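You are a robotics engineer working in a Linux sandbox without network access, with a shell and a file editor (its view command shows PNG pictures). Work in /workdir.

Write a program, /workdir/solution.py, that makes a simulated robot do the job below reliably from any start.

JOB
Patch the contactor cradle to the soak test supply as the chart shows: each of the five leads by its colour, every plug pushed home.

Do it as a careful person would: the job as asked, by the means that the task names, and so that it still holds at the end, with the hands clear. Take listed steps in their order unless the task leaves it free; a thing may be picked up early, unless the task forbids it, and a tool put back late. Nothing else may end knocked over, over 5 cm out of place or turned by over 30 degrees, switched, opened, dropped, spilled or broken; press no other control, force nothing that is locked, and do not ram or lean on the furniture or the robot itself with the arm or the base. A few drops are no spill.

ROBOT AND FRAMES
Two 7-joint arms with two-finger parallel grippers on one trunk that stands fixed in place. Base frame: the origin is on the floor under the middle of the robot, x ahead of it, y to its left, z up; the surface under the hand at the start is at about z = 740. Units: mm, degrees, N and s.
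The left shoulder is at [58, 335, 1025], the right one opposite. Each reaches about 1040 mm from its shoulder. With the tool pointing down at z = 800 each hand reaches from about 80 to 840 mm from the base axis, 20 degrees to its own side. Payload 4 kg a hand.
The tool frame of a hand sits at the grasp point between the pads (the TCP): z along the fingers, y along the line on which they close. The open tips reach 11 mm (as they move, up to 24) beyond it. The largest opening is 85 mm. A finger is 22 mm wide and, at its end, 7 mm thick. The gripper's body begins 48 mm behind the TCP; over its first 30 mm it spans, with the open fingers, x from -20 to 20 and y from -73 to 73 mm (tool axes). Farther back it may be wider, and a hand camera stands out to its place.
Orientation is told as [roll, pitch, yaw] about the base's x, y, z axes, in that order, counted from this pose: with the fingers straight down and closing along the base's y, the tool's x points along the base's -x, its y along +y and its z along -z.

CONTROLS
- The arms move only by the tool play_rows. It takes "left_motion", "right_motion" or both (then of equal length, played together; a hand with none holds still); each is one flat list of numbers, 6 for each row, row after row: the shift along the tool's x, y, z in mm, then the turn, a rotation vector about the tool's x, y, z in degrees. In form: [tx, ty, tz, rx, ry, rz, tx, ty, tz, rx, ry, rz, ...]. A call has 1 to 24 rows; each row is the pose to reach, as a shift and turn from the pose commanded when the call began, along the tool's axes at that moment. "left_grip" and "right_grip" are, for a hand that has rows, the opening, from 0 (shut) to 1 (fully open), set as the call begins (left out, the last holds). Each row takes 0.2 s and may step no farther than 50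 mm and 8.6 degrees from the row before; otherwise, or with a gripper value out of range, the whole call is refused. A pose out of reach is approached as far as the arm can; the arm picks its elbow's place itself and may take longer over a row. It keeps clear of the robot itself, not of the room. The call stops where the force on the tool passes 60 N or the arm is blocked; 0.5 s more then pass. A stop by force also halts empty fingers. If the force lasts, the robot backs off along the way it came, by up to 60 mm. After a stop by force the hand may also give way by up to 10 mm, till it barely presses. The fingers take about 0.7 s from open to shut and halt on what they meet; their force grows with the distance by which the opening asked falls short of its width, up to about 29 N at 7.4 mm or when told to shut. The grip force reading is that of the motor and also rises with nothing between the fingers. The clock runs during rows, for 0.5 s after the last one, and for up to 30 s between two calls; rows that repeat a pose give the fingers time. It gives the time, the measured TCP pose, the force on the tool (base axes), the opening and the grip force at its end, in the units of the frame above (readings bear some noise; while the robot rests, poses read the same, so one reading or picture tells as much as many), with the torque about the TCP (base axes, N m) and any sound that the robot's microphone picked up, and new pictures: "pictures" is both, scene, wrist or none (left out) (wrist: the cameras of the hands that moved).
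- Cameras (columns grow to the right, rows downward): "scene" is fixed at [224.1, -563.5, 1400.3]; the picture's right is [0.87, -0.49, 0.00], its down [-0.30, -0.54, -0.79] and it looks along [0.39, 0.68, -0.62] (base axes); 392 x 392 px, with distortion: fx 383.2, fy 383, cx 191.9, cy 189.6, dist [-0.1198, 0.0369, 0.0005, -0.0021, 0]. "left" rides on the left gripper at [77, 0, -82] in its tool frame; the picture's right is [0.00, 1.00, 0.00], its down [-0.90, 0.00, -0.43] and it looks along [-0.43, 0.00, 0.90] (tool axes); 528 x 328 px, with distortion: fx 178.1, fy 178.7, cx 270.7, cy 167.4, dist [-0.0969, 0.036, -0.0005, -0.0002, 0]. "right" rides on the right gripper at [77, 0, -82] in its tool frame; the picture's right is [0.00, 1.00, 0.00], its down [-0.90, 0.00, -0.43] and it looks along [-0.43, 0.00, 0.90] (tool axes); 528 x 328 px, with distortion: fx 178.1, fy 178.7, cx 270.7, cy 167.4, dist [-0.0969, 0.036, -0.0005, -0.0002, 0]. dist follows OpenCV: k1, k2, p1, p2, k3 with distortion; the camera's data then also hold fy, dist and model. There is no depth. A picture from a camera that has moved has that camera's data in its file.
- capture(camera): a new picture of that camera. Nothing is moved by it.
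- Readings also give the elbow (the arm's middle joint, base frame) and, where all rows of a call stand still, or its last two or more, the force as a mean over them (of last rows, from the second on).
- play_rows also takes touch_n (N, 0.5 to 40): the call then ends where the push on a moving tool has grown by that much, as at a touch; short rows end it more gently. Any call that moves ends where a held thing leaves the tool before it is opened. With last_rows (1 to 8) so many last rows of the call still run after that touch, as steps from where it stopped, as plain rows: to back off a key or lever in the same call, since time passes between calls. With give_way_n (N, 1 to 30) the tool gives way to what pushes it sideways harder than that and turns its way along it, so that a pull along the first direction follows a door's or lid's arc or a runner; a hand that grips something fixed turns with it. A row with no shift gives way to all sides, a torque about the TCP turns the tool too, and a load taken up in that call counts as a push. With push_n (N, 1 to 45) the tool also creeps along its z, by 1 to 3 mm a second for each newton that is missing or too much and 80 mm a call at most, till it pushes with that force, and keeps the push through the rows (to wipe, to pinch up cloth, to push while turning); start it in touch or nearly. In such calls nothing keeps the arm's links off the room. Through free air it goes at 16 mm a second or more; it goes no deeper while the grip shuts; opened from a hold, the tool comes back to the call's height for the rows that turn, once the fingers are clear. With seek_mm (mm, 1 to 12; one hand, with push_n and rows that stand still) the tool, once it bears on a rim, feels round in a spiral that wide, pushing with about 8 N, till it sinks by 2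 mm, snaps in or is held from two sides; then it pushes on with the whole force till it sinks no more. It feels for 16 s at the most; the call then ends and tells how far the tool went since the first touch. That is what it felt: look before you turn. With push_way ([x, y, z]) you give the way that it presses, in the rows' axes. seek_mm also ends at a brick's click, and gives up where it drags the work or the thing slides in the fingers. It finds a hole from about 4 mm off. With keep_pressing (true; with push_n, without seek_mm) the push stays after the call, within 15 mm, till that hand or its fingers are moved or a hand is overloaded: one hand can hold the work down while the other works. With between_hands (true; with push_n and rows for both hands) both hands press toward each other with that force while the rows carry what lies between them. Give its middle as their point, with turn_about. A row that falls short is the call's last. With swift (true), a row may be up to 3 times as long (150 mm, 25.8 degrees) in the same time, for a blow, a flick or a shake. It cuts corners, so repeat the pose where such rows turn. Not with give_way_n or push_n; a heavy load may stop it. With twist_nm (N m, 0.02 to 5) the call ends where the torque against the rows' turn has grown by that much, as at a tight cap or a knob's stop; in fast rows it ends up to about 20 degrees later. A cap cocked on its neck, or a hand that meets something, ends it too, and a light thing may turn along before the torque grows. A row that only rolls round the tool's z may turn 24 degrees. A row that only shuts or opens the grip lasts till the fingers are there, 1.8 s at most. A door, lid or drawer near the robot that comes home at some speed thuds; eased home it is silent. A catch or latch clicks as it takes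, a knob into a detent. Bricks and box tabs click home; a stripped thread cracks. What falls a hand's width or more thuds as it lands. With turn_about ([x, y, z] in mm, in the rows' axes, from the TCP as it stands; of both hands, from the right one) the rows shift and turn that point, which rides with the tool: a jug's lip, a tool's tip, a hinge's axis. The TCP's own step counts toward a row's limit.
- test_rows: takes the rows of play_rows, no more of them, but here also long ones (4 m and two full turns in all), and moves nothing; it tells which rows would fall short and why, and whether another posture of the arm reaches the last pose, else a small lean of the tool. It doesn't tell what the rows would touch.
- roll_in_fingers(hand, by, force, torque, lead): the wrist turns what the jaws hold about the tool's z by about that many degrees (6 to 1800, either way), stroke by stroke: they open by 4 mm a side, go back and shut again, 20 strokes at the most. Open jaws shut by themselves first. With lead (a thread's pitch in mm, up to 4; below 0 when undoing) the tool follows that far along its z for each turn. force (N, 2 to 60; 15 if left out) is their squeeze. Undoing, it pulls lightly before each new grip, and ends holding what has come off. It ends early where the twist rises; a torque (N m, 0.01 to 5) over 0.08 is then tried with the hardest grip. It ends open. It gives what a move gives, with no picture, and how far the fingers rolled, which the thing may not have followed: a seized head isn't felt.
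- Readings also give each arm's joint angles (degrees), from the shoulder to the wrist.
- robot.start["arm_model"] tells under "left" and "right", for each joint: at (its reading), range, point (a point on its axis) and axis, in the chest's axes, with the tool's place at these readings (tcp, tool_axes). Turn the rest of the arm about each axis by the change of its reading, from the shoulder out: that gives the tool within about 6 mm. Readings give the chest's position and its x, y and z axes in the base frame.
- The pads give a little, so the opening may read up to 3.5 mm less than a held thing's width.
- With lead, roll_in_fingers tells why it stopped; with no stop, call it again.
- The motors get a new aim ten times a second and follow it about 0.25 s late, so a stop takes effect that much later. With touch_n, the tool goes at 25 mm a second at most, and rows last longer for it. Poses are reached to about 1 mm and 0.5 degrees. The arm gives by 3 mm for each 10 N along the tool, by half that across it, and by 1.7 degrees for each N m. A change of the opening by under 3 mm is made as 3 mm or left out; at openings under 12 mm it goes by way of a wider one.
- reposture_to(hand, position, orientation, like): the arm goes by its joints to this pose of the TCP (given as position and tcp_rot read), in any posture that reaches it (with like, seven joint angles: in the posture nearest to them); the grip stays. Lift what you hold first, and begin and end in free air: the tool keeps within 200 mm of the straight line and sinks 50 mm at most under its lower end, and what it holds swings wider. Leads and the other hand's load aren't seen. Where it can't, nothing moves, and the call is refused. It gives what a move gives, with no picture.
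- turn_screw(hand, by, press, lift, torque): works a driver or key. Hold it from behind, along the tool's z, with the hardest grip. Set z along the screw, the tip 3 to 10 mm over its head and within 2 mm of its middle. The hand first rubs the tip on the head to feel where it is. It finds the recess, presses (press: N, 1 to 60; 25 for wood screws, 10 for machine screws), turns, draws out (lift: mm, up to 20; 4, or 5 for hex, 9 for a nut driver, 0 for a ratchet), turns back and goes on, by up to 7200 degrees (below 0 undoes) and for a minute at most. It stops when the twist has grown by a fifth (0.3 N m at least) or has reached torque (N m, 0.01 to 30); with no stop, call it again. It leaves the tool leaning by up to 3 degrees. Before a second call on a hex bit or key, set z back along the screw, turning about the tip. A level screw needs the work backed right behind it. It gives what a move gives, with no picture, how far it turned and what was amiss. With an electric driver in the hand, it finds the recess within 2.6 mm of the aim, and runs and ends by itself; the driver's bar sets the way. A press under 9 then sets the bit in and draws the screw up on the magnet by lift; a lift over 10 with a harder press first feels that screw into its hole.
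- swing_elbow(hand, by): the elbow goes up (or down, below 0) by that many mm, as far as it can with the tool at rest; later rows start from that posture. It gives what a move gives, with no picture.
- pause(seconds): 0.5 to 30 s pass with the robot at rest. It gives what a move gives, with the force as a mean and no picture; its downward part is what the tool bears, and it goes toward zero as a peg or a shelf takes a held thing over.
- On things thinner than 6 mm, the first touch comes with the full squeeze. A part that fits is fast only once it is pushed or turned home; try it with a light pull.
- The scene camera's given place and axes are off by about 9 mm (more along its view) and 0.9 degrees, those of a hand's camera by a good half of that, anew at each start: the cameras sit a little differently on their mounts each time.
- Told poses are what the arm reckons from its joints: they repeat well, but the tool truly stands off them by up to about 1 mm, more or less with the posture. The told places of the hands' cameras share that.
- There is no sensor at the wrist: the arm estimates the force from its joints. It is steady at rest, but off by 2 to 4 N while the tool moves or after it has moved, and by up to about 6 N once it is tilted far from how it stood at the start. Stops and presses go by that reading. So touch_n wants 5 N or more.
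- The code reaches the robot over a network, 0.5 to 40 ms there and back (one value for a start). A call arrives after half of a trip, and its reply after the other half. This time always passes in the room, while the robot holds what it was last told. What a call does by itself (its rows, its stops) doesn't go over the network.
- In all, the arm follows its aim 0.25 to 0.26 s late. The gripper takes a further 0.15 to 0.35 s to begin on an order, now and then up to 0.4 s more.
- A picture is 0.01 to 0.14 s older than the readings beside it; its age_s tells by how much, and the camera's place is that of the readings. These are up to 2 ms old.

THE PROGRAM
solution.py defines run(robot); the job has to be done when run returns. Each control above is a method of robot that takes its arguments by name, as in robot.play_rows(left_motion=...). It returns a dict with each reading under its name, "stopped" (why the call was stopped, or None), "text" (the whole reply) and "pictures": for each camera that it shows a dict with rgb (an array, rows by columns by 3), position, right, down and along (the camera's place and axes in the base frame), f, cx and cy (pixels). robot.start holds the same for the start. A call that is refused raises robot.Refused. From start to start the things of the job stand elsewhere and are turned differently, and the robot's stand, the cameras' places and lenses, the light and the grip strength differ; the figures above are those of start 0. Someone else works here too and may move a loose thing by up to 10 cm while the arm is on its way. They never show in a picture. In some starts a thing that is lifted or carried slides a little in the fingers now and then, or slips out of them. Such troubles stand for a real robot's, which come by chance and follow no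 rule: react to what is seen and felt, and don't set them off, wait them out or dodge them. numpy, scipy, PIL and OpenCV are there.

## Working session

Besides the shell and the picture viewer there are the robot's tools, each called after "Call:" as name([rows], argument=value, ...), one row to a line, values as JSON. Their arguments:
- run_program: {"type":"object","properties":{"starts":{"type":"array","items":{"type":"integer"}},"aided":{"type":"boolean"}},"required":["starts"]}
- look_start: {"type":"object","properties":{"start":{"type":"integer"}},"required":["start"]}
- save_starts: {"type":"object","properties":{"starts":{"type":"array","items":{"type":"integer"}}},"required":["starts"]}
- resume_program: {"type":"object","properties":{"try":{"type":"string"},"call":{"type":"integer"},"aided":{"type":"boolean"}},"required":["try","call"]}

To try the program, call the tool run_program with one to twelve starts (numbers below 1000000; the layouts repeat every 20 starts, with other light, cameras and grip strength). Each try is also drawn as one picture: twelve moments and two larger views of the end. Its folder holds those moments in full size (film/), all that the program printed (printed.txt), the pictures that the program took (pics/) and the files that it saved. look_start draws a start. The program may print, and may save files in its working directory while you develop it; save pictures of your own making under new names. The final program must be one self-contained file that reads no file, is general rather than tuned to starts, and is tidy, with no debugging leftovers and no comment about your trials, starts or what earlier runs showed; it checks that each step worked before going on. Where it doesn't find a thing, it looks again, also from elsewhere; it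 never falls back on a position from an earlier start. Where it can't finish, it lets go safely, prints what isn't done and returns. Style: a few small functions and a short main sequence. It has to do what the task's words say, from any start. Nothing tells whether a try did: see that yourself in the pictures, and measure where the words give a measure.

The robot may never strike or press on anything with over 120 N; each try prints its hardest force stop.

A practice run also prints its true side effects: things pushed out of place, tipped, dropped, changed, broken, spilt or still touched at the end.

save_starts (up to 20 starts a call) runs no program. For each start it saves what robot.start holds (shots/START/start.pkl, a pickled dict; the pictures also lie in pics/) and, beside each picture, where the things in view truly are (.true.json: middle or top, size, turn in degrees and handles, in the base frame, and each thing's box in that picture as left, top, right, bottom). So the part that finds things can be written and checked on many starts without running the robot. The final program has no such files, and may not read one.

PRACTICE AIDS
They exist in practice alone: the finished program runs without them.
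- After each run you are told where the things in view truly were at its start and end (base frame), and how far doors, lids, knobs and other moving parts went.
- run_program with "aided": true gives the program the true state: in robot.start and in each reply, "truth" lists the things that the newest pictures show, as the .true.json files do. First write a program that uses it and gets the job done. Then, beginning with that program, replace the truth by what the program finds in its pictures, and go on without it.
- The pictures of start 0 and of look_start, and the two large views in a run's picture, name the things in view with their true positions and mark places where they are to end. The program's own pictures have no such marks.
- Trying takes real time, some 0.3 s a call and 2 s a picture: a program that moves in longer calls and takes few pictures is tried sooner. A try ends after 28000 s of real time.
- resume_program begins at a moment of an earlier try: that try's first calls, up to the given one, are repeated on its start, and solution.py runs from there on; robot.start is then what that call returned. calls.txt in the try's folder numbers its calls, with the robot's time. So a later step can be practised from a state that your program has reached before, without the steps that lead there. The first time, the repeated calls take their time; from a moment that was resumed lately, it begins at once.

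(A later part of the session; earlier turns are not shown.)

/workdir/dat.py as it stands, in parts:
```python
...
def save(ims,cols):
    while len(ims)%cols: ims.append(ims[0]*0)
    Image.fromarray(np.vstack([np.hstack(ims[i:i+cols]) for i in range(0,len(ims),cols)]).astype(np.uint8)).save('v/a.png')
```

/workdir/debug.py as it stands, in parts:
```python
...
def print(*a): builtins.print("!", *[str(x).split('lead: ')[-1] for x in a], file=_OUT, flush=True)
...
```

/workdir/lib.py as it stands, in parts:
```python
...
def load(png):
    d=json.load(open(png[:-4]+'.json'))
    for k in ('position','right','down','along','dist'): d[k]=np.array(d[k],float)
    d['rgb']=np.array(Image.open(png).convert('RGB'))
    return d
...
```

View /workdir/v/a.png

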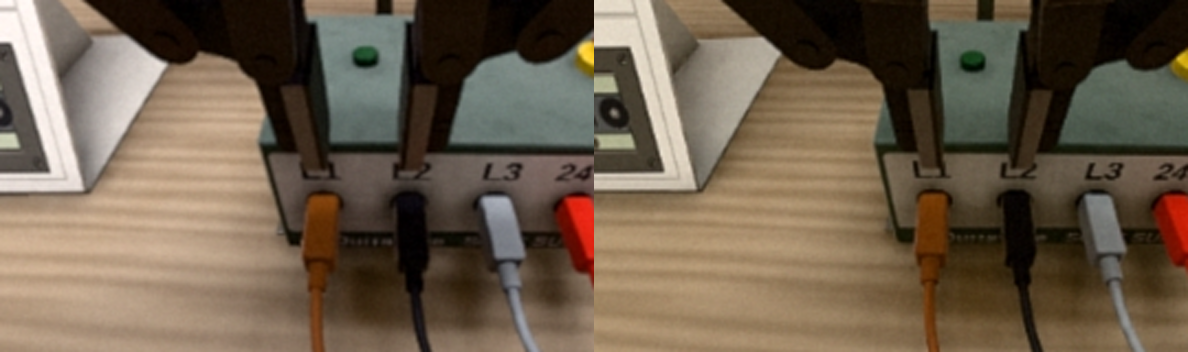

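Call:
run_program(starts=[220,204,206,209,213,214,216,219,240,224,233,236])

```text
start 220: the program ran to its end; ended at 652 s after 494 calls; force stops 0; side effects: none; picture: runs/024_start220/film.png
truly, at the start (base frame, mm): brown lead middle [340.0, -3.0, 743.0]; brown plug middle [451.0, 64.0, 746.0], turned -69.0 degrees; brown plug middle [468.0, 19.0, 746.0], turned -69.0 degrees; black lead middle [325.0, -160.0, 744.0]; black plug middle [451.0, -127.0, 747.0], turned -86.0 degrees; black plug middle [455.0, -174.0, 746.0], turned -86.0 degrees; grey lead middle [481.0, 217.0, 744.0]; grey plug middle [570.0, 313.0, 746.0], turned -54.0 degrees; grey plug middle [599.0, 274.0, 746.0], turned -54.0 degrees; red lead middle [414.0, 162.0, 743.0]; red plug middle [540.0, 195.0, 747.0], turned -85.0 degrees; red plug middle [544.0, 148.0, 746.0], turned -85.0 degrees; blue lead middle [395.0, -96.0, 743.0]; blue plug middle [524.0, -45.0, 746.0], turned -77.0 degrees; blue plug middle [517.0, -95.0, 746.0], turned -76.0 degrees; black thumb nut middle [440.0, 539.0, 855.0], turned -90.0 degrees
truly, at the end (base frame, mm): brown lead middle [478.0, 74.0, 761.0]; brown plug middle [582.0, 212.0, 778.0], turned -90.0 degrees; brown plug middle [582.0, -34.0, 778.0], turned -90.0 degrees; black lead middle [473.0, 39.0, 761.0]; black plug middle [582.0, 176.0, 778.0], turned -90.0 degrees; black plug middle [582.0, -70.0, 778.0], turned -90.0 degrees; grey lead middle [476.0, 31.0, 764.0]; grey plug middle [582.0, -106.0, 778.0], turned -90.0 degrees; grey plug middle [582.0, 140.0, 778.0], turned -90.0 degrees; red lead middle [457.0, 50.0, 756.0]; red plug middle [582.0, 104.0, 778.0], turned -90.0 degrees; red plug middle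 [582.0, 2.0, 778.0], turned -90.0 degrees; blue lead middle [465.0, -38.0, 760.0]; blue plug middle [582.0, 68.0, 778.0], turned -90.0 degrees; blue plug middle [582.0, -142.0, 778.0], turned -90.0 degrees; scrap tray middle [375.0, 410.0, 753.0], turned -90.0 degrees

start 204: the program ran to its end; ended at 878 s after 679 calls; force stops 0; side effects: none; picture: runs/024_start204/film.png
truly, at the start (base frame, mm): brown lead middle [300.0, -40.0, 744.0]; brown plug middle [408.0, 56.0, 746.0], turned -58.0 degrees; brown plug middle [403.0, 2.0, 746.0], turned -45.0 degrees; black lead middle [339.0, -180.0, 743.0]; black plug middle [461.0, -132.0, 746.0], turned -79.0 degrees; black plug middle [470.0, -180.0, 746.0], turned -79.0 degrees; grey lead middle [341.0, 307.0, 743.0]; grey plug middle [473.0, 307.0, 746.0], turned -108.0 degrees; grey plug middle [458.0, 261.0, 746.0], turned -108.0 degrees; red lead middle [358.0, 198.0, 743.0]; red plug middle [487.0, 180.0, 746.0], turned -109.0 degrees; red plug middle [471.0, 134.0, 746.0], turned -109.0 degrees; blue lead middle [365.0, -85.0, 744.0]; blue plug middle [492.0, -68.0, 746.0], turned -91.0 degrees; blue plug middle [493.0, -95.0, 746.0], turned -86.0 degrees; grease pen middle [560.0, -270.0, 795.0], turned -90.0 degrees
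truly, at the end (base frame, mm): brown lead middle [422.0, 90.0, 761.0]; brown plug middle [532.0, 212.0, 778.0], turned -90.0 degrees; brown plug middle [532.0, -34.0, 778.0], turned -90.0 degrees; black lead middle [427.0, 65.0, 765.0]; black plug middle [532.0, 176.0, 778.0], turned -90.0 degrees; black plug middle [532.0, -70.0, 778.0], turned -90.0 degrees; grey lead middle [449.0, 26.0, 771.0]; grey plug middle [532.0, -106.0, 778.0], turned -90.0 degrees; grey plug middle [532.0, 140.0, 778.0], turned -90.0 degrees; red lead middle [409.0, 62.0, 754.0]; red plug middle [532.0, 104.0, 778.0], turned -90.0 degrees; red plug middle [532.0, 2.0, 778.0], turned -90.0 degrees; blue lead middle [458.0, -17.0, 774.0]; blue plug middle [532.0, 68.0, 778.0], turned -90.0 degrees; blue plug middle [532.0, -141.0, 778.0], turned -85.0 degrees; black thumb nut middle [390.0, 539.0, 855.0], turned -90.0 degrees
blue lead: something is in the fingers' way
blue lead: the fingers did not close on the plug alone

start 206: the program ran to its end; ended at 656 s after 487 calls; force stops 0; side effects: none; picture: runs/024_start206/film.png
truly, at the start (base frame, mm): brown lead middle [410.0, -66.0, 743.0]; brown plug middle [537.0, -36.0, 746.0], turned -88.0 degrees; brown plug middle [539.0, -84.0, 746.0], turned -88.0 degrees; black lead middle [426.0, -259.0, 744.0]; black plug middle [551.0, -231.0, 746.0], turned -87.0 degrees; black plug middle [557.0, -274.0, 746.0], turned -87.0 degrees; grey lead middle [479.0, 200.0, 743.0]; grey plug middle [609.0, 187.0, 746.0], turned -111.0 degrees; grey plug middle [592.0, 142.0, 746.0], turned -111.0 degrees; red lead middle [435.0, 97.0, 743.0]; red plug middle [565.0, 89.0, 746.0], turned -104.0 degrees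; red plug middle [553.0, 42.0, 746.0], turned -104.0 degrees; blue lead middle [402.0, -192.0, 744.0]; blue plug middle [517.0, -128.0, 746.0], turned -69.0 degrees; blue plug middle [527.0, -171.0, 746.0], turned -71.0 degrees; black thumb nut middle [490.0, 439.0, 855.0], turned -90.0 degrees
truly, at the end (base frame, mm): brown lead middle [521.0, -10.0, 760.0]; brown plug middle [632.0, 112.0, 778.0], turned -90.0 degrees; brown plug middle [632.0, -134.0, 778.0], turned -90.0 degrees; black lead middle [530.0, -57.0, 769.0]; black plug middle [632.0, 76.0, 778.0], turned 90.0 degrees; black plug middle [632.0, -170.0, 778.0], turned -90.0 degrees; grey lead middle [530.0, -76.0, 774.0]; grey plug middle [632.0, -206.0, 778.0], turned -90.0 degrees; grey plug middle [632.0, 40.0, 778.0], turned -90.0 degrees; red lead middle [508.0, -52.0, 756.0]; red plug middle [632.0, 4.0, 778.0], turned -90.0 degrees; red plug middle [632.0, -98.0, 778.0], turned -90.0 degrees; blue lead middle [519.0, -145.0, 761.0]; blue plug middle [632.0, -32.0, 778.0], turned -90.0 degrees; blue plug middle [632.0, -242.0, 778.0], turned -90.0 degrees; black thumb nut middle [490.0, 439.0, 855.0], turned -90.0 degrees
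black lead: something is in the fingers' way

start 209: the program ran to its end; ended at 644 s after 489 calls; force stops 0; side effects: none; picture: runs/024_start209/film.png
truly, at the start (base frame, mm): brown lead middle [415.0, -82.0, 743.0]; brown plug middle [542.0, -53.0, 746.0], turned -88.0 degrees; brown plug middle [543.0, -101.0, 746.0], turned -88.0 degrees; black lead middle [316.0, -170.0, 743.0]; black plug middle [446.0, -169.0, 746.0], turned -100.0 degrees; black plug middle [437.0, -216.0, 746.0], turned -100.0 degrees; grey lead middle [343.0, 135.0, 743.0]; grey plug middle [469.0, 167.0, 746.0], turned -86.0 degrees; grey plug middle [472.0, 119.0, 746.0], turned -86.0 degrees; red lead middle [370.0, 17.0, 743.0]; red plug middle [486.0, 77.0, 746.0], turned -73.0 degrees; red plug middle [500.0, 31.0, 746.0], turned -73.0 degrees; blue lead middle [420.0, -206.0, 747.0]; blue plug middle [543.0, -171.0, 746.0], turned -85.0 degrees; blue plug middle [548.0, -219.0, 746.0], turned -85.0 degrees; grease pen middle [610.0, -370.0, 795.0], turned -90.0 degrees
truly, at the end (base frame, mm): brown lead middle [473.0, -19.0, 760.0]; brown plug middle [582.0, 112.0, 778.0], turned -90.0 degrees; brown plug middle [582.0, -134.0, 778.0], turned -90.0 degrees; black lead middle [470.0, -48.0, 762.0]; black plug middle [582.0, 76.0, 778.0], turned -90.0 degrees; black plug middle [582.0, -170.0, 778.0], turned -90.0 degrees; grey lead middle [479.0, -78.0, 771.0]; grey plug middle [582.0, -206.0, 778.0], turned -90.0 degrees; grey plug middle [582.0, 40.0, 778.0], turned -90.0 degrees; red lead middle [458.0, -51.0, 755.0]; red plug middle [582.0, 4.0, 778.0], turned -90.0 degrees; red plug middle [582.0, -98.0, 778.0], turned -90.0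 degrees; blue lead middle [472.0, -110.0, 766.0]; blue plug middle [582.0, -32.0, 778.0], turned -90.0 degrees; blue plug middle [582.0, -242.0, 778.0], turned -90.0 degrees; black thumb nut middle [440.0, 439.0, 855.0], turned -90.0 degrees
black lead: the plug has slipped or its lead has caught

start 213: the program ran to its end; ended at 823 s after 612 calls; force stops 0; side effects: none; picture: runs/024_start213/film.png
truly, at the start (base frame, mm): brown lead middle [473.0, 60.0, 744.0]; brown plug middle [590.0, 9.0, 746.0], turned -127.0 degrees; brown plug middle [566.0, -34.0, 746.0], turned -124.0 degrees; black lead middle [407.0, -272.0, 743.0]; black plug middle [512.0, -202.0, 746.0], turned -59.0 degrees; black plug middle [537.0, -243.0, 746.0], turned -59.0 degrees; grey lead middle [425.0, 184.0, 743.0]; grey plug middle [553.0, 210.0, 746.0], turned -89.0 degrees; grey plug middle [554.0, 162.0, 746.0], turned -90.0 degrees; red lead middle [437.0, 125.0, 745.0]; red plug middle [551.0, 139.0, 747.0], turned -110.0 degrees; red plug middle [573.0, 69.0, 747.0], turned -99.0 degrees; blue lead middle [453.0, -97.0, 743.0]; blue plug middle [583.0, -90.0, 746.0], turned -98.0 degrees; blue plug middle [576.0, -137.0, 746.0], turned -98.0 degrees; black thumb nut middle [490.0, 489.0, 855.0], turned -90.0 degrees
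truly, at the end (base frame, mm): brown lead middle [525.0, 39.0, 756.0]; brown plug middle [632.0, 162.0, 778.0], turned -90.0 degrees; brown plug middle [632.0, -84.0, 778.0], turned -90.0 degrees; black lead middle [521.0, 7.0, 761.0]; black plug middle [632.0, 126.0, 778.0], turned -90.0 degrees; black plug middle [632.0, -120.0, 778.0], turned -90.0 degrees; grey lead middle [534.0, -31.0, 774.0]; grey plug middle [632.0, -156.0, 778.0], turned -90.0 degrees; grey plug middle [632.0, 90.0, 778.0], turned -90.0 degrees; red lead middle [519.0, -8.0, 757.0]; red plug middle [632.0, -48.0, 778.0], turned -90.0 degrees; red plug middle [632.0, 54.0, 778.0], turned -90.0 degrees; blue lead middle [515.0, -86.0, 759.0]; blue plug middle [632.0, 18.0, 778.0], turned -90.0 degrees; blue plug middle [632.0, -192.0, 778.0], turned -90.0 degrees; black thumb nut middle [490.0, 489.0, 855.0], turned -90.0 degrees
red lead: the fingers did not close on the plug alone
red lead: something is in the fingers' way
red lead: something is in the fingers' way

start 214: the program ran to its end; ended at 662 s after 539 calls; force stops 0; side effects: none; picture: runs/024_start214/film.png
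truly, at the start (base frame, mm): brown lead middle [394.0, 111.0, 743.0]; brown plug middle [524.0, 120.0, 746.0], turned -96.0 degrees; brown plug middle [518.0, 73.0, 746.0], turned -96.0 degrees; black lead middle [381.0, -109.0, 743.0]; black plug middle [511.0, -107.0, 746.0], turned -100.0 degrees; black plug middle [503.0, -154.0, 746.0], turned -100.0 degrees; grey lead middle [340.0, 265.0, 744.0]; grey plug middle [462.0, 319.0, 746.0], turned -75.0 degrees; grey plug middle [466.0, 274.0, 746.0], turned -74.0 degrees; red lead middle [400.0, 202.0, 744.0]; red plug middle [528.0, 218.0, 746.0], turned -93.0 degrees; red plug middle [527.0, 174.0, 746.0], turned -91.0 degrees; blue lead middle [334.0, 13.0, 743.0]; blue plug middle [465.0, 12.0, 746.0], turned -101.0 degrees; blue plug middle [455.0, -35.0, 746.0], turned -101.0 degrees; black thumb nut middle [440.0, 589.0, 855.0], turned -90.0 degrees
truly, at the end (base frame, mm): brown lead middle [476.0, 122.0, 760.0]; brown plug middle [582.0, 262.0, 778.0], turned -89.0 degrees; brown plug middle [582.0, 16.0, 778.0], turned -90.0 degrees; black lead middle [472.0, 93.0, 759.0]; black plug middle [582.0, 226.0, 778.0], turned -90.0 degrees; black plug middle [582.0, -20.0, 778.0], turned -90.0 degrees; grey lead middle [475.0, 82.0, 763.0]; grey plug middle [582.0, -56.0, 778.0], turned -90.0 degrees; grey plug middle [582.0, 190.0, 778.0], turned -90.0 degrees; red lead middle [457.0, 100.0, 756.0]; red plug middle [582.0, 154.0, 778.0], turned -90.0 degrees; red plug middle [582.0, 52.0, 778.0], turned -90.0 degrees; blue lead middle [465.0, 12.0, 759.0]; blue plug middle [582.0, 118.0, 778.0], turned -90.0 degrees; blue plug middle [582.0, -92.0, 778.0], turned -90.0 degrees; black thumb nut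 middle [440.0, 589.0, 855.0], turned -90.0 degrees

start 216: the program ran to its end; ended at 675 s after 521 calls; force stops 0; side effects: none; picture: runs/024_start216/film.png
truly, at the start (base frame, mm): brown lead middle [412.0, 80.0, 743.0]; brown plug middle [538.0, 112.0, 746.0], turned -86.0 degrees; brown plug middle [541.0, 64.0, 746.0], turned -86.0 degrees; black lead middle [379.0, -157.0, 743.0]; black plug middle [490.0, -102.0, 747.0], turned -80.0 degrees; black plug middle [511.0, -137.0, 746.0], turned -73.0 degrees; grey lead middle [406.0, 262.0, 744.0]; grey plug middle [521.0, 304.0, 746.0], turned -81.0 degrees; grey plug middle [541.0, 266.0, 746.0], turned -87.0 degrees; red lead middle [405.0, 229.0, 745.0]; red plug middle [545.0, 206.0, 746.0], turned -104.0 degrees; red plug middle [504.0, 165.0, 746.0], turned -105.0 degrees; blue lead middle [419.0, -77.0, 744.0]; blue plug middle [522.0, 6.0, 746.0], turned -62.0 degrees; blue plug middle [541.0, -37.0, 746.0], turned -60.0 degrees; black thumb nut middle [440.0, 589.0, 855.0], turned -90.0 degrees
truly, at the end (base frame, mm): brown lead middle [477.0, 153.0, 765.0]; brown plug middle [582.0, 262.0, 778.0], turned -90.0 degrees; brown plug middle [582.0, 16.0, 778.0], turned -90.0 degrees; black lead middle [510.0, 106.0, 771.0]; black plug middle [582.0, 226.0, 778.0], turned -90.0 degrees; black plug middle [582.0, -20.0, 778.0], turned -90.0 degrees; grey lead middle [481.0, 67.0, 769.0]; grey plug middle [582.0, -56.0, 778.0], turned -90.0 degrees; grey plug middle [582.0, 190.0, 778.0], turned -90.0 degrees; red lead middle [459.0, 109.0, 754.0]; red plug middle [582.0, 154.0, 778.0], turned -90.0 degrees; red plug middle [582.0, 52.0, 778.0], turned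 -90.0 degrees; blue lead middle [467.0, 13.0, 758.0]; blue plug middle [582.0, 118.0, 778.0], turned -90.0 degrees; blue plug middle [582.0, -92.0, 778.0], turned -90.0 degrees; black thumb nut middle [440.0, 589.0, 855.0], turned -90.0 degrees
black lead: the fingers did not close on the plug alone

start 219: the program ran to its end; ended at 670 s after 512 calls; force stops 0; side effects: none; picture: runs/024_start219/film.png
truly, at the start (base frame, mm): brown lead middle [354.0, -34.0, 743.0]; brown plug middle [469.0, 26.0, 746.0], turned -73.0 degrees; brown plug middle [483.0, -19.0, 746.0], turned -73.0 degrees; black lead middle [348.0, -230.0, 743.0]; black plug middle [476.0, -207.0, 746.0], turned -90.0 degrees; black plug middle [476.0, -255.0, 746.0], turned -90.0 degrees; grey lead middle [431.0, 260.0, 743.0]; grey plug middle [561.0, 273.0, 746.0], turned -98.0 degrees; grey plug middle [555.0, 225.0, 746.0], turned -98.0 degrees; red lead middle [306.0, 96.0, 743.0]; red plug middle [434.0, 121.0, 746.0], turned -90.0 degrees; red plug middle [434.0, 73.0, 746.0], turned -90.0 degrees; blue lead middle [362.0, -137.0, 743.0]; blue plug middle [486.0, -97.0, 746.0], turned -83.0 degrees; blue plug middle [492.0, -145.0, 746.0], turned -83.0 degrees; burnt coil middle [445.0, 380.0, 757.0], turned -84.0 degrees
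truly, at the end (base frame, mm): brown lead middle [422.0, 36.0, 758.0]; brown plug middle [532.0, 162.0, 778.0], turned -90.0 degrees; brown plug middle [532.0, -84.0, 778.0], turned -90.0 degrees; black lead middle [420.0, 3.0, 761.0]; black plug middle [532.0, 126.0, 778.0], turned -90.0 degrees; black plug middle [532.0, -120.0, 778.0], turned -90.0 degrees; grey lead middle [433.0, -30.0, 773.0]; grey plug middle [532.0, -156.0, 778.0], turned -90.0 degrees; grey plug middle [532.0, 90.0, 778.0], turned -90.0 degrees; red lead middle [407.0, 6.0, 756.0]; red plug middle [532.0, 54.0, 778.0], turned -90.0 degrees; red plug middle [532.0, -48.0, 778.0], turned -90.0 degrees; blue lead middle [415.0, -87.0, 760.0]; blue plug middle [532.0, 18.0, 778.0], turned -90.0 degrees; blue plug middle [532.0, -192.0, 778.0], turned -90.0 degrees; black thumb nut middle [390.0, 489.0, 855.0], turned -90.0 degrees

start 240: the program ran to its end; ended at 664 s after 491 calls; force stops 0; side effects: none; picture: runs/024_start240/film.png
truly, at the start (base frame, mm): brown lead middle [340.0, -3.0, 743.0]; brown plug middle [451.0, 64.0, 746.0], turned -69.0 degrees; brown plug middle [468.0, 19.0, 746.0], turned -69.0 degrees; black lead middle [325.0, -160.0, 744.0]; black plug middle [451.0, -127.0, 747.0], turned -86.0 degrees; black plug middle [455.0, -174.0, 746.0], turned -86.0 degrees; grey lead middle [481.0, 217.0, 744.0]; grey plug middle [570.0, 313.0, 746.0], turned -54.0 degrees; grey plug middle [599.0, 274.0, 746.0], turned -54.0 degrees; red lead middle [414.0, 162.0, 743.0]; red plug middle [540.0, 195.0, 747.0], turned -85.0 degrees; red plug middle [544.0, 148.0, 746.0], turned -85.0 degrees; blue lead middle [395.0, -96.0, 743.0];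 blue plug middle [524.0, -45.0, 746.0], turned -77.0 degrees; blue plug middle [517.0, -95.0, 746.0], turned -76.0 degrees; grease pen middle [610.0, -270.0, 795.0], turned -90.0 degrees
truly, at the end (base frame, mm): brown lead middle [483.0, 65.0, 762.0]; brown plug middle [582.0, 212.0, 778.0], turned -89.0 degrees; brown plug middle [582.0, -34.0, 778.0], turned -90.0 degrees; black lead middle [477.0, 31.0, 763.0]; black plug middle [582.0, 176.0, 778.0], turned -90.0 degrees; black plug middle [582.0, -70.0, 778.0], turned -90.0 degrees; grey lead middle [488.0, 19.0, 770.0]; grey plug middle [582.0, 140.0, 778.0], turned -89.0 degrees; grey plug middle [582.0, -106.0, 778.0], turned -90.0 degrees; red lead middle [467.0, 28.0, 757.0]; red plug middle [582.0, 104.0, 778.0], turned -90.0 degrees; red plug middle [582.0, 2.0, 778.0], turned -90.0 degrees; blue lead middle [466.0, -44.0, 759.0]; blue plug middle [582.0, 68.0, 778.0], turned -90.0 degrees; blue plug middle [582.0, -142.0, 778.0], turned -90.0 degrees; black thumb nut middle [440.0, 539.0, 855.0], turned -90.0 degrees

start 224: the program ran to its end; ended at 1433 s after 1084 calls; force stops 0; side effects: none; picture: runs/024_start224/film.png
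truly, at the start (base frame, mm): brown lead middle [300.0, -40.0, 744.0]; brown plug middle [408.0, 56.0, 746.0], turned -58.0 degrees; brown plug middle [403.0, 2.0, 746.0], turned -45.0 degrees; black lead middle [339.0, -180.0, 743.0]; black plug middle [461.0, -132.0, 746.0], turned -79.0 degrees; black plug middle [470.0, -180.0, 746.0], turned -79.0 degrees; grey lead middle [341.0, 307.0, 743.0]; grey plug middle [473.0, 307.0, 746.0], turned -108.0 degrees; grey plug middle [458.0, 261.0, 746.0], turned -108.0 degrees; red lead middle [358.0, 198.0, 743.0]; red plug middle [487.0, 180.0, 746.0], turned -109.0 degrees; red plug middle [471.0, 134.0, 746.0], turned -109.0 degrees; blue lead middle [365.0, -85.0, 744.0]; blue plug middle [492.0, -68.0, 746.0], turned -91.0 degrees; blue plug middle [493.0, -95.0, 746.0], turned -86.0 degrees; grease pen middle [560.0, -270.0, 795.0], turned -90.0 degrees
truly, at the end (base frame, mm): brown lead middle [421.0, 83.0, 759.0]; brown plug middle [532.0, 212.0, 778.0], turned -90.0 degrees; brown plug middle [532.0, -34.0, 778.0], turned -90.0 degrees; black lead middle [420.0, 58.0, 766.0]; black plug middle [532.0, 176.0, 778.0], turned -90.0 degrees; black plug middle [532.0, -70.0, 778.0], turned -91.0 degrees; grey lead middle [440.0, 19.0, 771.0]; grey plug middle [532.0, 140.0, 778.0], turned -90.0 degrees; red lead middle [408.0, 58.0, 754.0]; red plug middle [532.0, 104.0, 778.0], turned -90.0 degrees; red plug middle [532.0, 2.0, 778.0], turned -90.0 degrees; blue lead middle [439.0, -17.0, 770.0]; blue plug middle [532.0, 68.0, 778.0], turned 90.0 degrees; black thumb nut middle [390.0, 539.0, 855.0], turned -90.0 degrees; arc cover middle [390.0, 590.0, 841.0], turned -90.0 degrees; terminal head middle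 [390.0, 590.0, 822.0], turned -90.0 degrees
blue lead: something is in the fingers' way
blue lead: something is in the fingers' way
blue lead: something is in the fingers' way
blue lead: something is in the fingers' way
blue lead: something is in the fingers' way
blue lead: something is in the fingers' way
blue lead: something is in the fingers' way
blue lead: something is in the fingers' way
blue lead: something is in the fingers' way
blue lead: something is in the fingers' way
blue lead: the fingers did not close on the plug alone
blue lead: something is in the fingers' way
blue lead: something is in the fingers' way

start 233: the program ran to its end; ended at 644 s after 492 calls; force stops 0; side effects: none; picture: runs/024_start233/film.png
truly, at the start (base frame, mm): brown lead middle [473.0, 60.0, 744.0]; brown plug middle [590.0, 9.0, 746.0], turned -127.0 degrees; brown plug middle [566.0, -34.0, 746.0], turned -124.0 degrees; black lead middle [407.0, -272.0, 743.0]; black plug middle [512.0, -203.0, 746.0], turned -59.0 degrees; black plug middle [537.0, -244.0, 746.0], turned -59.0 degrees; grey lead middle [425.0, 184.0, 743.0]; grey plug middle [553.0, 210.0, 746.0], turned -89.0 degrees; grey plug middle [554.0, 162.0, 746.0], turned -90.0 degrees; red lead middle [437.0, 125.0, 745.0]; red plug middle [551.0, 138.0, 747.0], turned -110.0 degrees; red plug middle [573.0, 69.0, 747.0], turned -99.0 degrees; blue lead middle [453.0, -97.0, 743.0]; blue plug middle [583.0, -90.0, 746.0], turned -98.0 degrees; blue plug middle [576.0, -137.0, 746.0], turned -98.0 degrees; black thumb nut middle [490.0, 489.0, 855.0], turned -90.0 degrees
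truly, at the end (base frame, mm): brown lead middle [550.0, 18.0, 762.0]; brown plug middle [632.0, 162.0, 778.0], turned -89.0 degrees; brown plug middle [632.0, -84.0, 778.0], turned -90.0 degrees; black lead middle [521.0, 7.0, 762.0]; black plug middle [632.0, 126.0, 778.0], turned -90.0 degrees; black plug middle [632.0, -120.0, 778.0], turned -90.0 degrees; grey lead middle [535.0, -31.0, 774.0]; grey plug middle [632.0, -156.0, 778.0], turned -90.0 degrees; grey plug middle [632.0, 90.0, 778.0], turned -90.0 degrees; red lead middle [524.0, 17.0, 755.0]; red plug middle [632.0, 54.0, 778.0], turned -90.0 degrees; red plug middle [632.0, -48.0, 778.0], turned -91.0 degrees; blue lead middle [515.0, -85.0, 759.0]; blue plug middle [632.0, 18.0, 778.0], turned -90.0 degrees; blue plug middle [632.0, -192.0, 778.0], turned -90.0 degrees; black thumb nut middle [490.0, 489.0, 855.0], turned -90.0 degrees

start 236: the program ran to its end; ended at 700 s after 531 calls; force stops 0; side effects: none; picture: runs/024_start236/film.png
truly, at the start (base frame, mm): brown lead middle [412.0, 80.0, 743.0]; brown plug middle [538.0, 112.0, 746.0], turned -86.0 degrees; brown plug middle [541.0, 64.0, 746.0], turned -86.0 degrees; black lead middle [379.0, -157.0, 743.0]; black plug middle [490.0, -102.0, 747.0], turned -80.0 degrees; black plug middle [511.0, -137.0, 746.0], turned -73.0 degrees; grey lead middle [406.0, 262.0, 744.0]; grey plug middle [521.0, 304.0, 746.0], turned -81.0 degrees; grey plug middle [541.0, 267.0, 746.0], turned -87.0 degrees; red lead middle [405.0, 229.0, 745.0]; red plug middle [544.0, 207.0, 746.0], turned -104.0 degrees; red plug middle [504.0, 165.0, 746.0], turned -104.0 degrees; blue lead middle [420.0, -77.0, 744.0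]; blue plug middle [522.0, 7.0, 746.0], turned -62.0 degrees; blue plug middle [541.0, -37.0, 746.0], turned -60.0 degrees; grease pen middle [610.0, -220.0, 795.0], turned -90.0 degrees
truly, at the end (base frame, mm): brown lead middle [477.0, 152.0, 762.0]; brown plug middle [582.0, 262.0, 778.0], turned -90.0 degrees; brown plug middle [582.0, 16.0, 778.0], turned -90.0 degrees; black lead middle [472.0, 94.0, 762.0]; black plug middle [582.0, 226.0, 778.0], turned -90.0 degrees; black plug middle [582.0, -20.0, 778.0], turned -90.0 degrees; grey lead middle [472.0, 72.0, 766.0]; grey plug middle [582.0, -56.0, 778.0], turned -90.0 degrees; grey plug middle [582.0, 190.0, 778.0], turned -90.0 degrees; red lead middle [461.0, 107.0, 755.0]; red plug middle [582.0, 154.0, 778.0], turned -90.0 degrees; red plug middle [582.0, 52.0, 778.0], turned -90.0 degrees; blue lead middle [467.0, 9.0, 759.0]; blue plug middle [582.0, 118.0, 778.0], turned -90.0 degrees; blue plug middle [582.0, -92.0, 778.0], turned -90.0 degrees; black thumb nut middle [440.0, 589.0, 855.0], turned -90.0 degrees
black lead: the fingers did not close on the plug alone
```

```bash
cd /workdir && python - <<'E'
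import glob,json,cv2,numpy as np
from PIL import Image
fs=sorted(glob.glob('runs/024_start224/pics/*.png'),key=lambda f:int(f.split('/')[-1].split('_')[0]))
fs=[f for f in fs if 'scene' not in f][-24:]
ims=[]
for y in (176,-34,-124):
    f=min(fs[::-1],key=lambda f:round(abs(json.load(open(f[:-4]+'.json'))['position'][1]-y)/8)); print(f)
    ims.append(cv2.resize(np.array(Image.open(f).convert('RGB'))[100:250,160:385][::-1,::-1],None,fx=2.1,fy=2.1,interpolation=cv2.INTER_CUBIC))
Image.fromarray(np.hstack(ims)).save('v/a.png'); print(fs[-1])
E
cmp main_v7.py solution.py && echo same
```

```text
runs/024_start224/pics/1143_left.png
runs/024_start224/pics/1121_right.png
runs/024_start224/pics/1109_right.png
runs/024_start224/pics/1145_left.png
same
```

View /workdir/v/a.png

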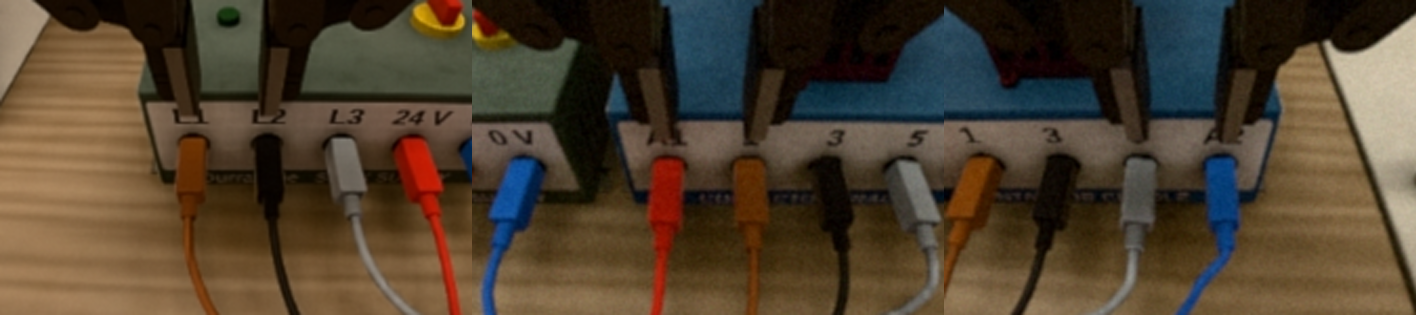

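```bash
cd /workdir && cmp solution.py main_v7.py && echo same_as_tried && wc -l solution.py && python3 -m py_compile solution.py && echo compiles && grep -nE "open\(|imwrite|imread|pickle|truth|np\.save|np\.load" solution.py; grep -nE "^(import|from) " solution.py
```

```text
same_as_tried
894 solution.py
compiles
6:from copy import copy
7:from functools import cached_property
8:from itertools import product
10:import cv2
11:import numpy as np
12:from scipy.optimize import least_squares
13:from scipy.spatial.transform import Rotation
```

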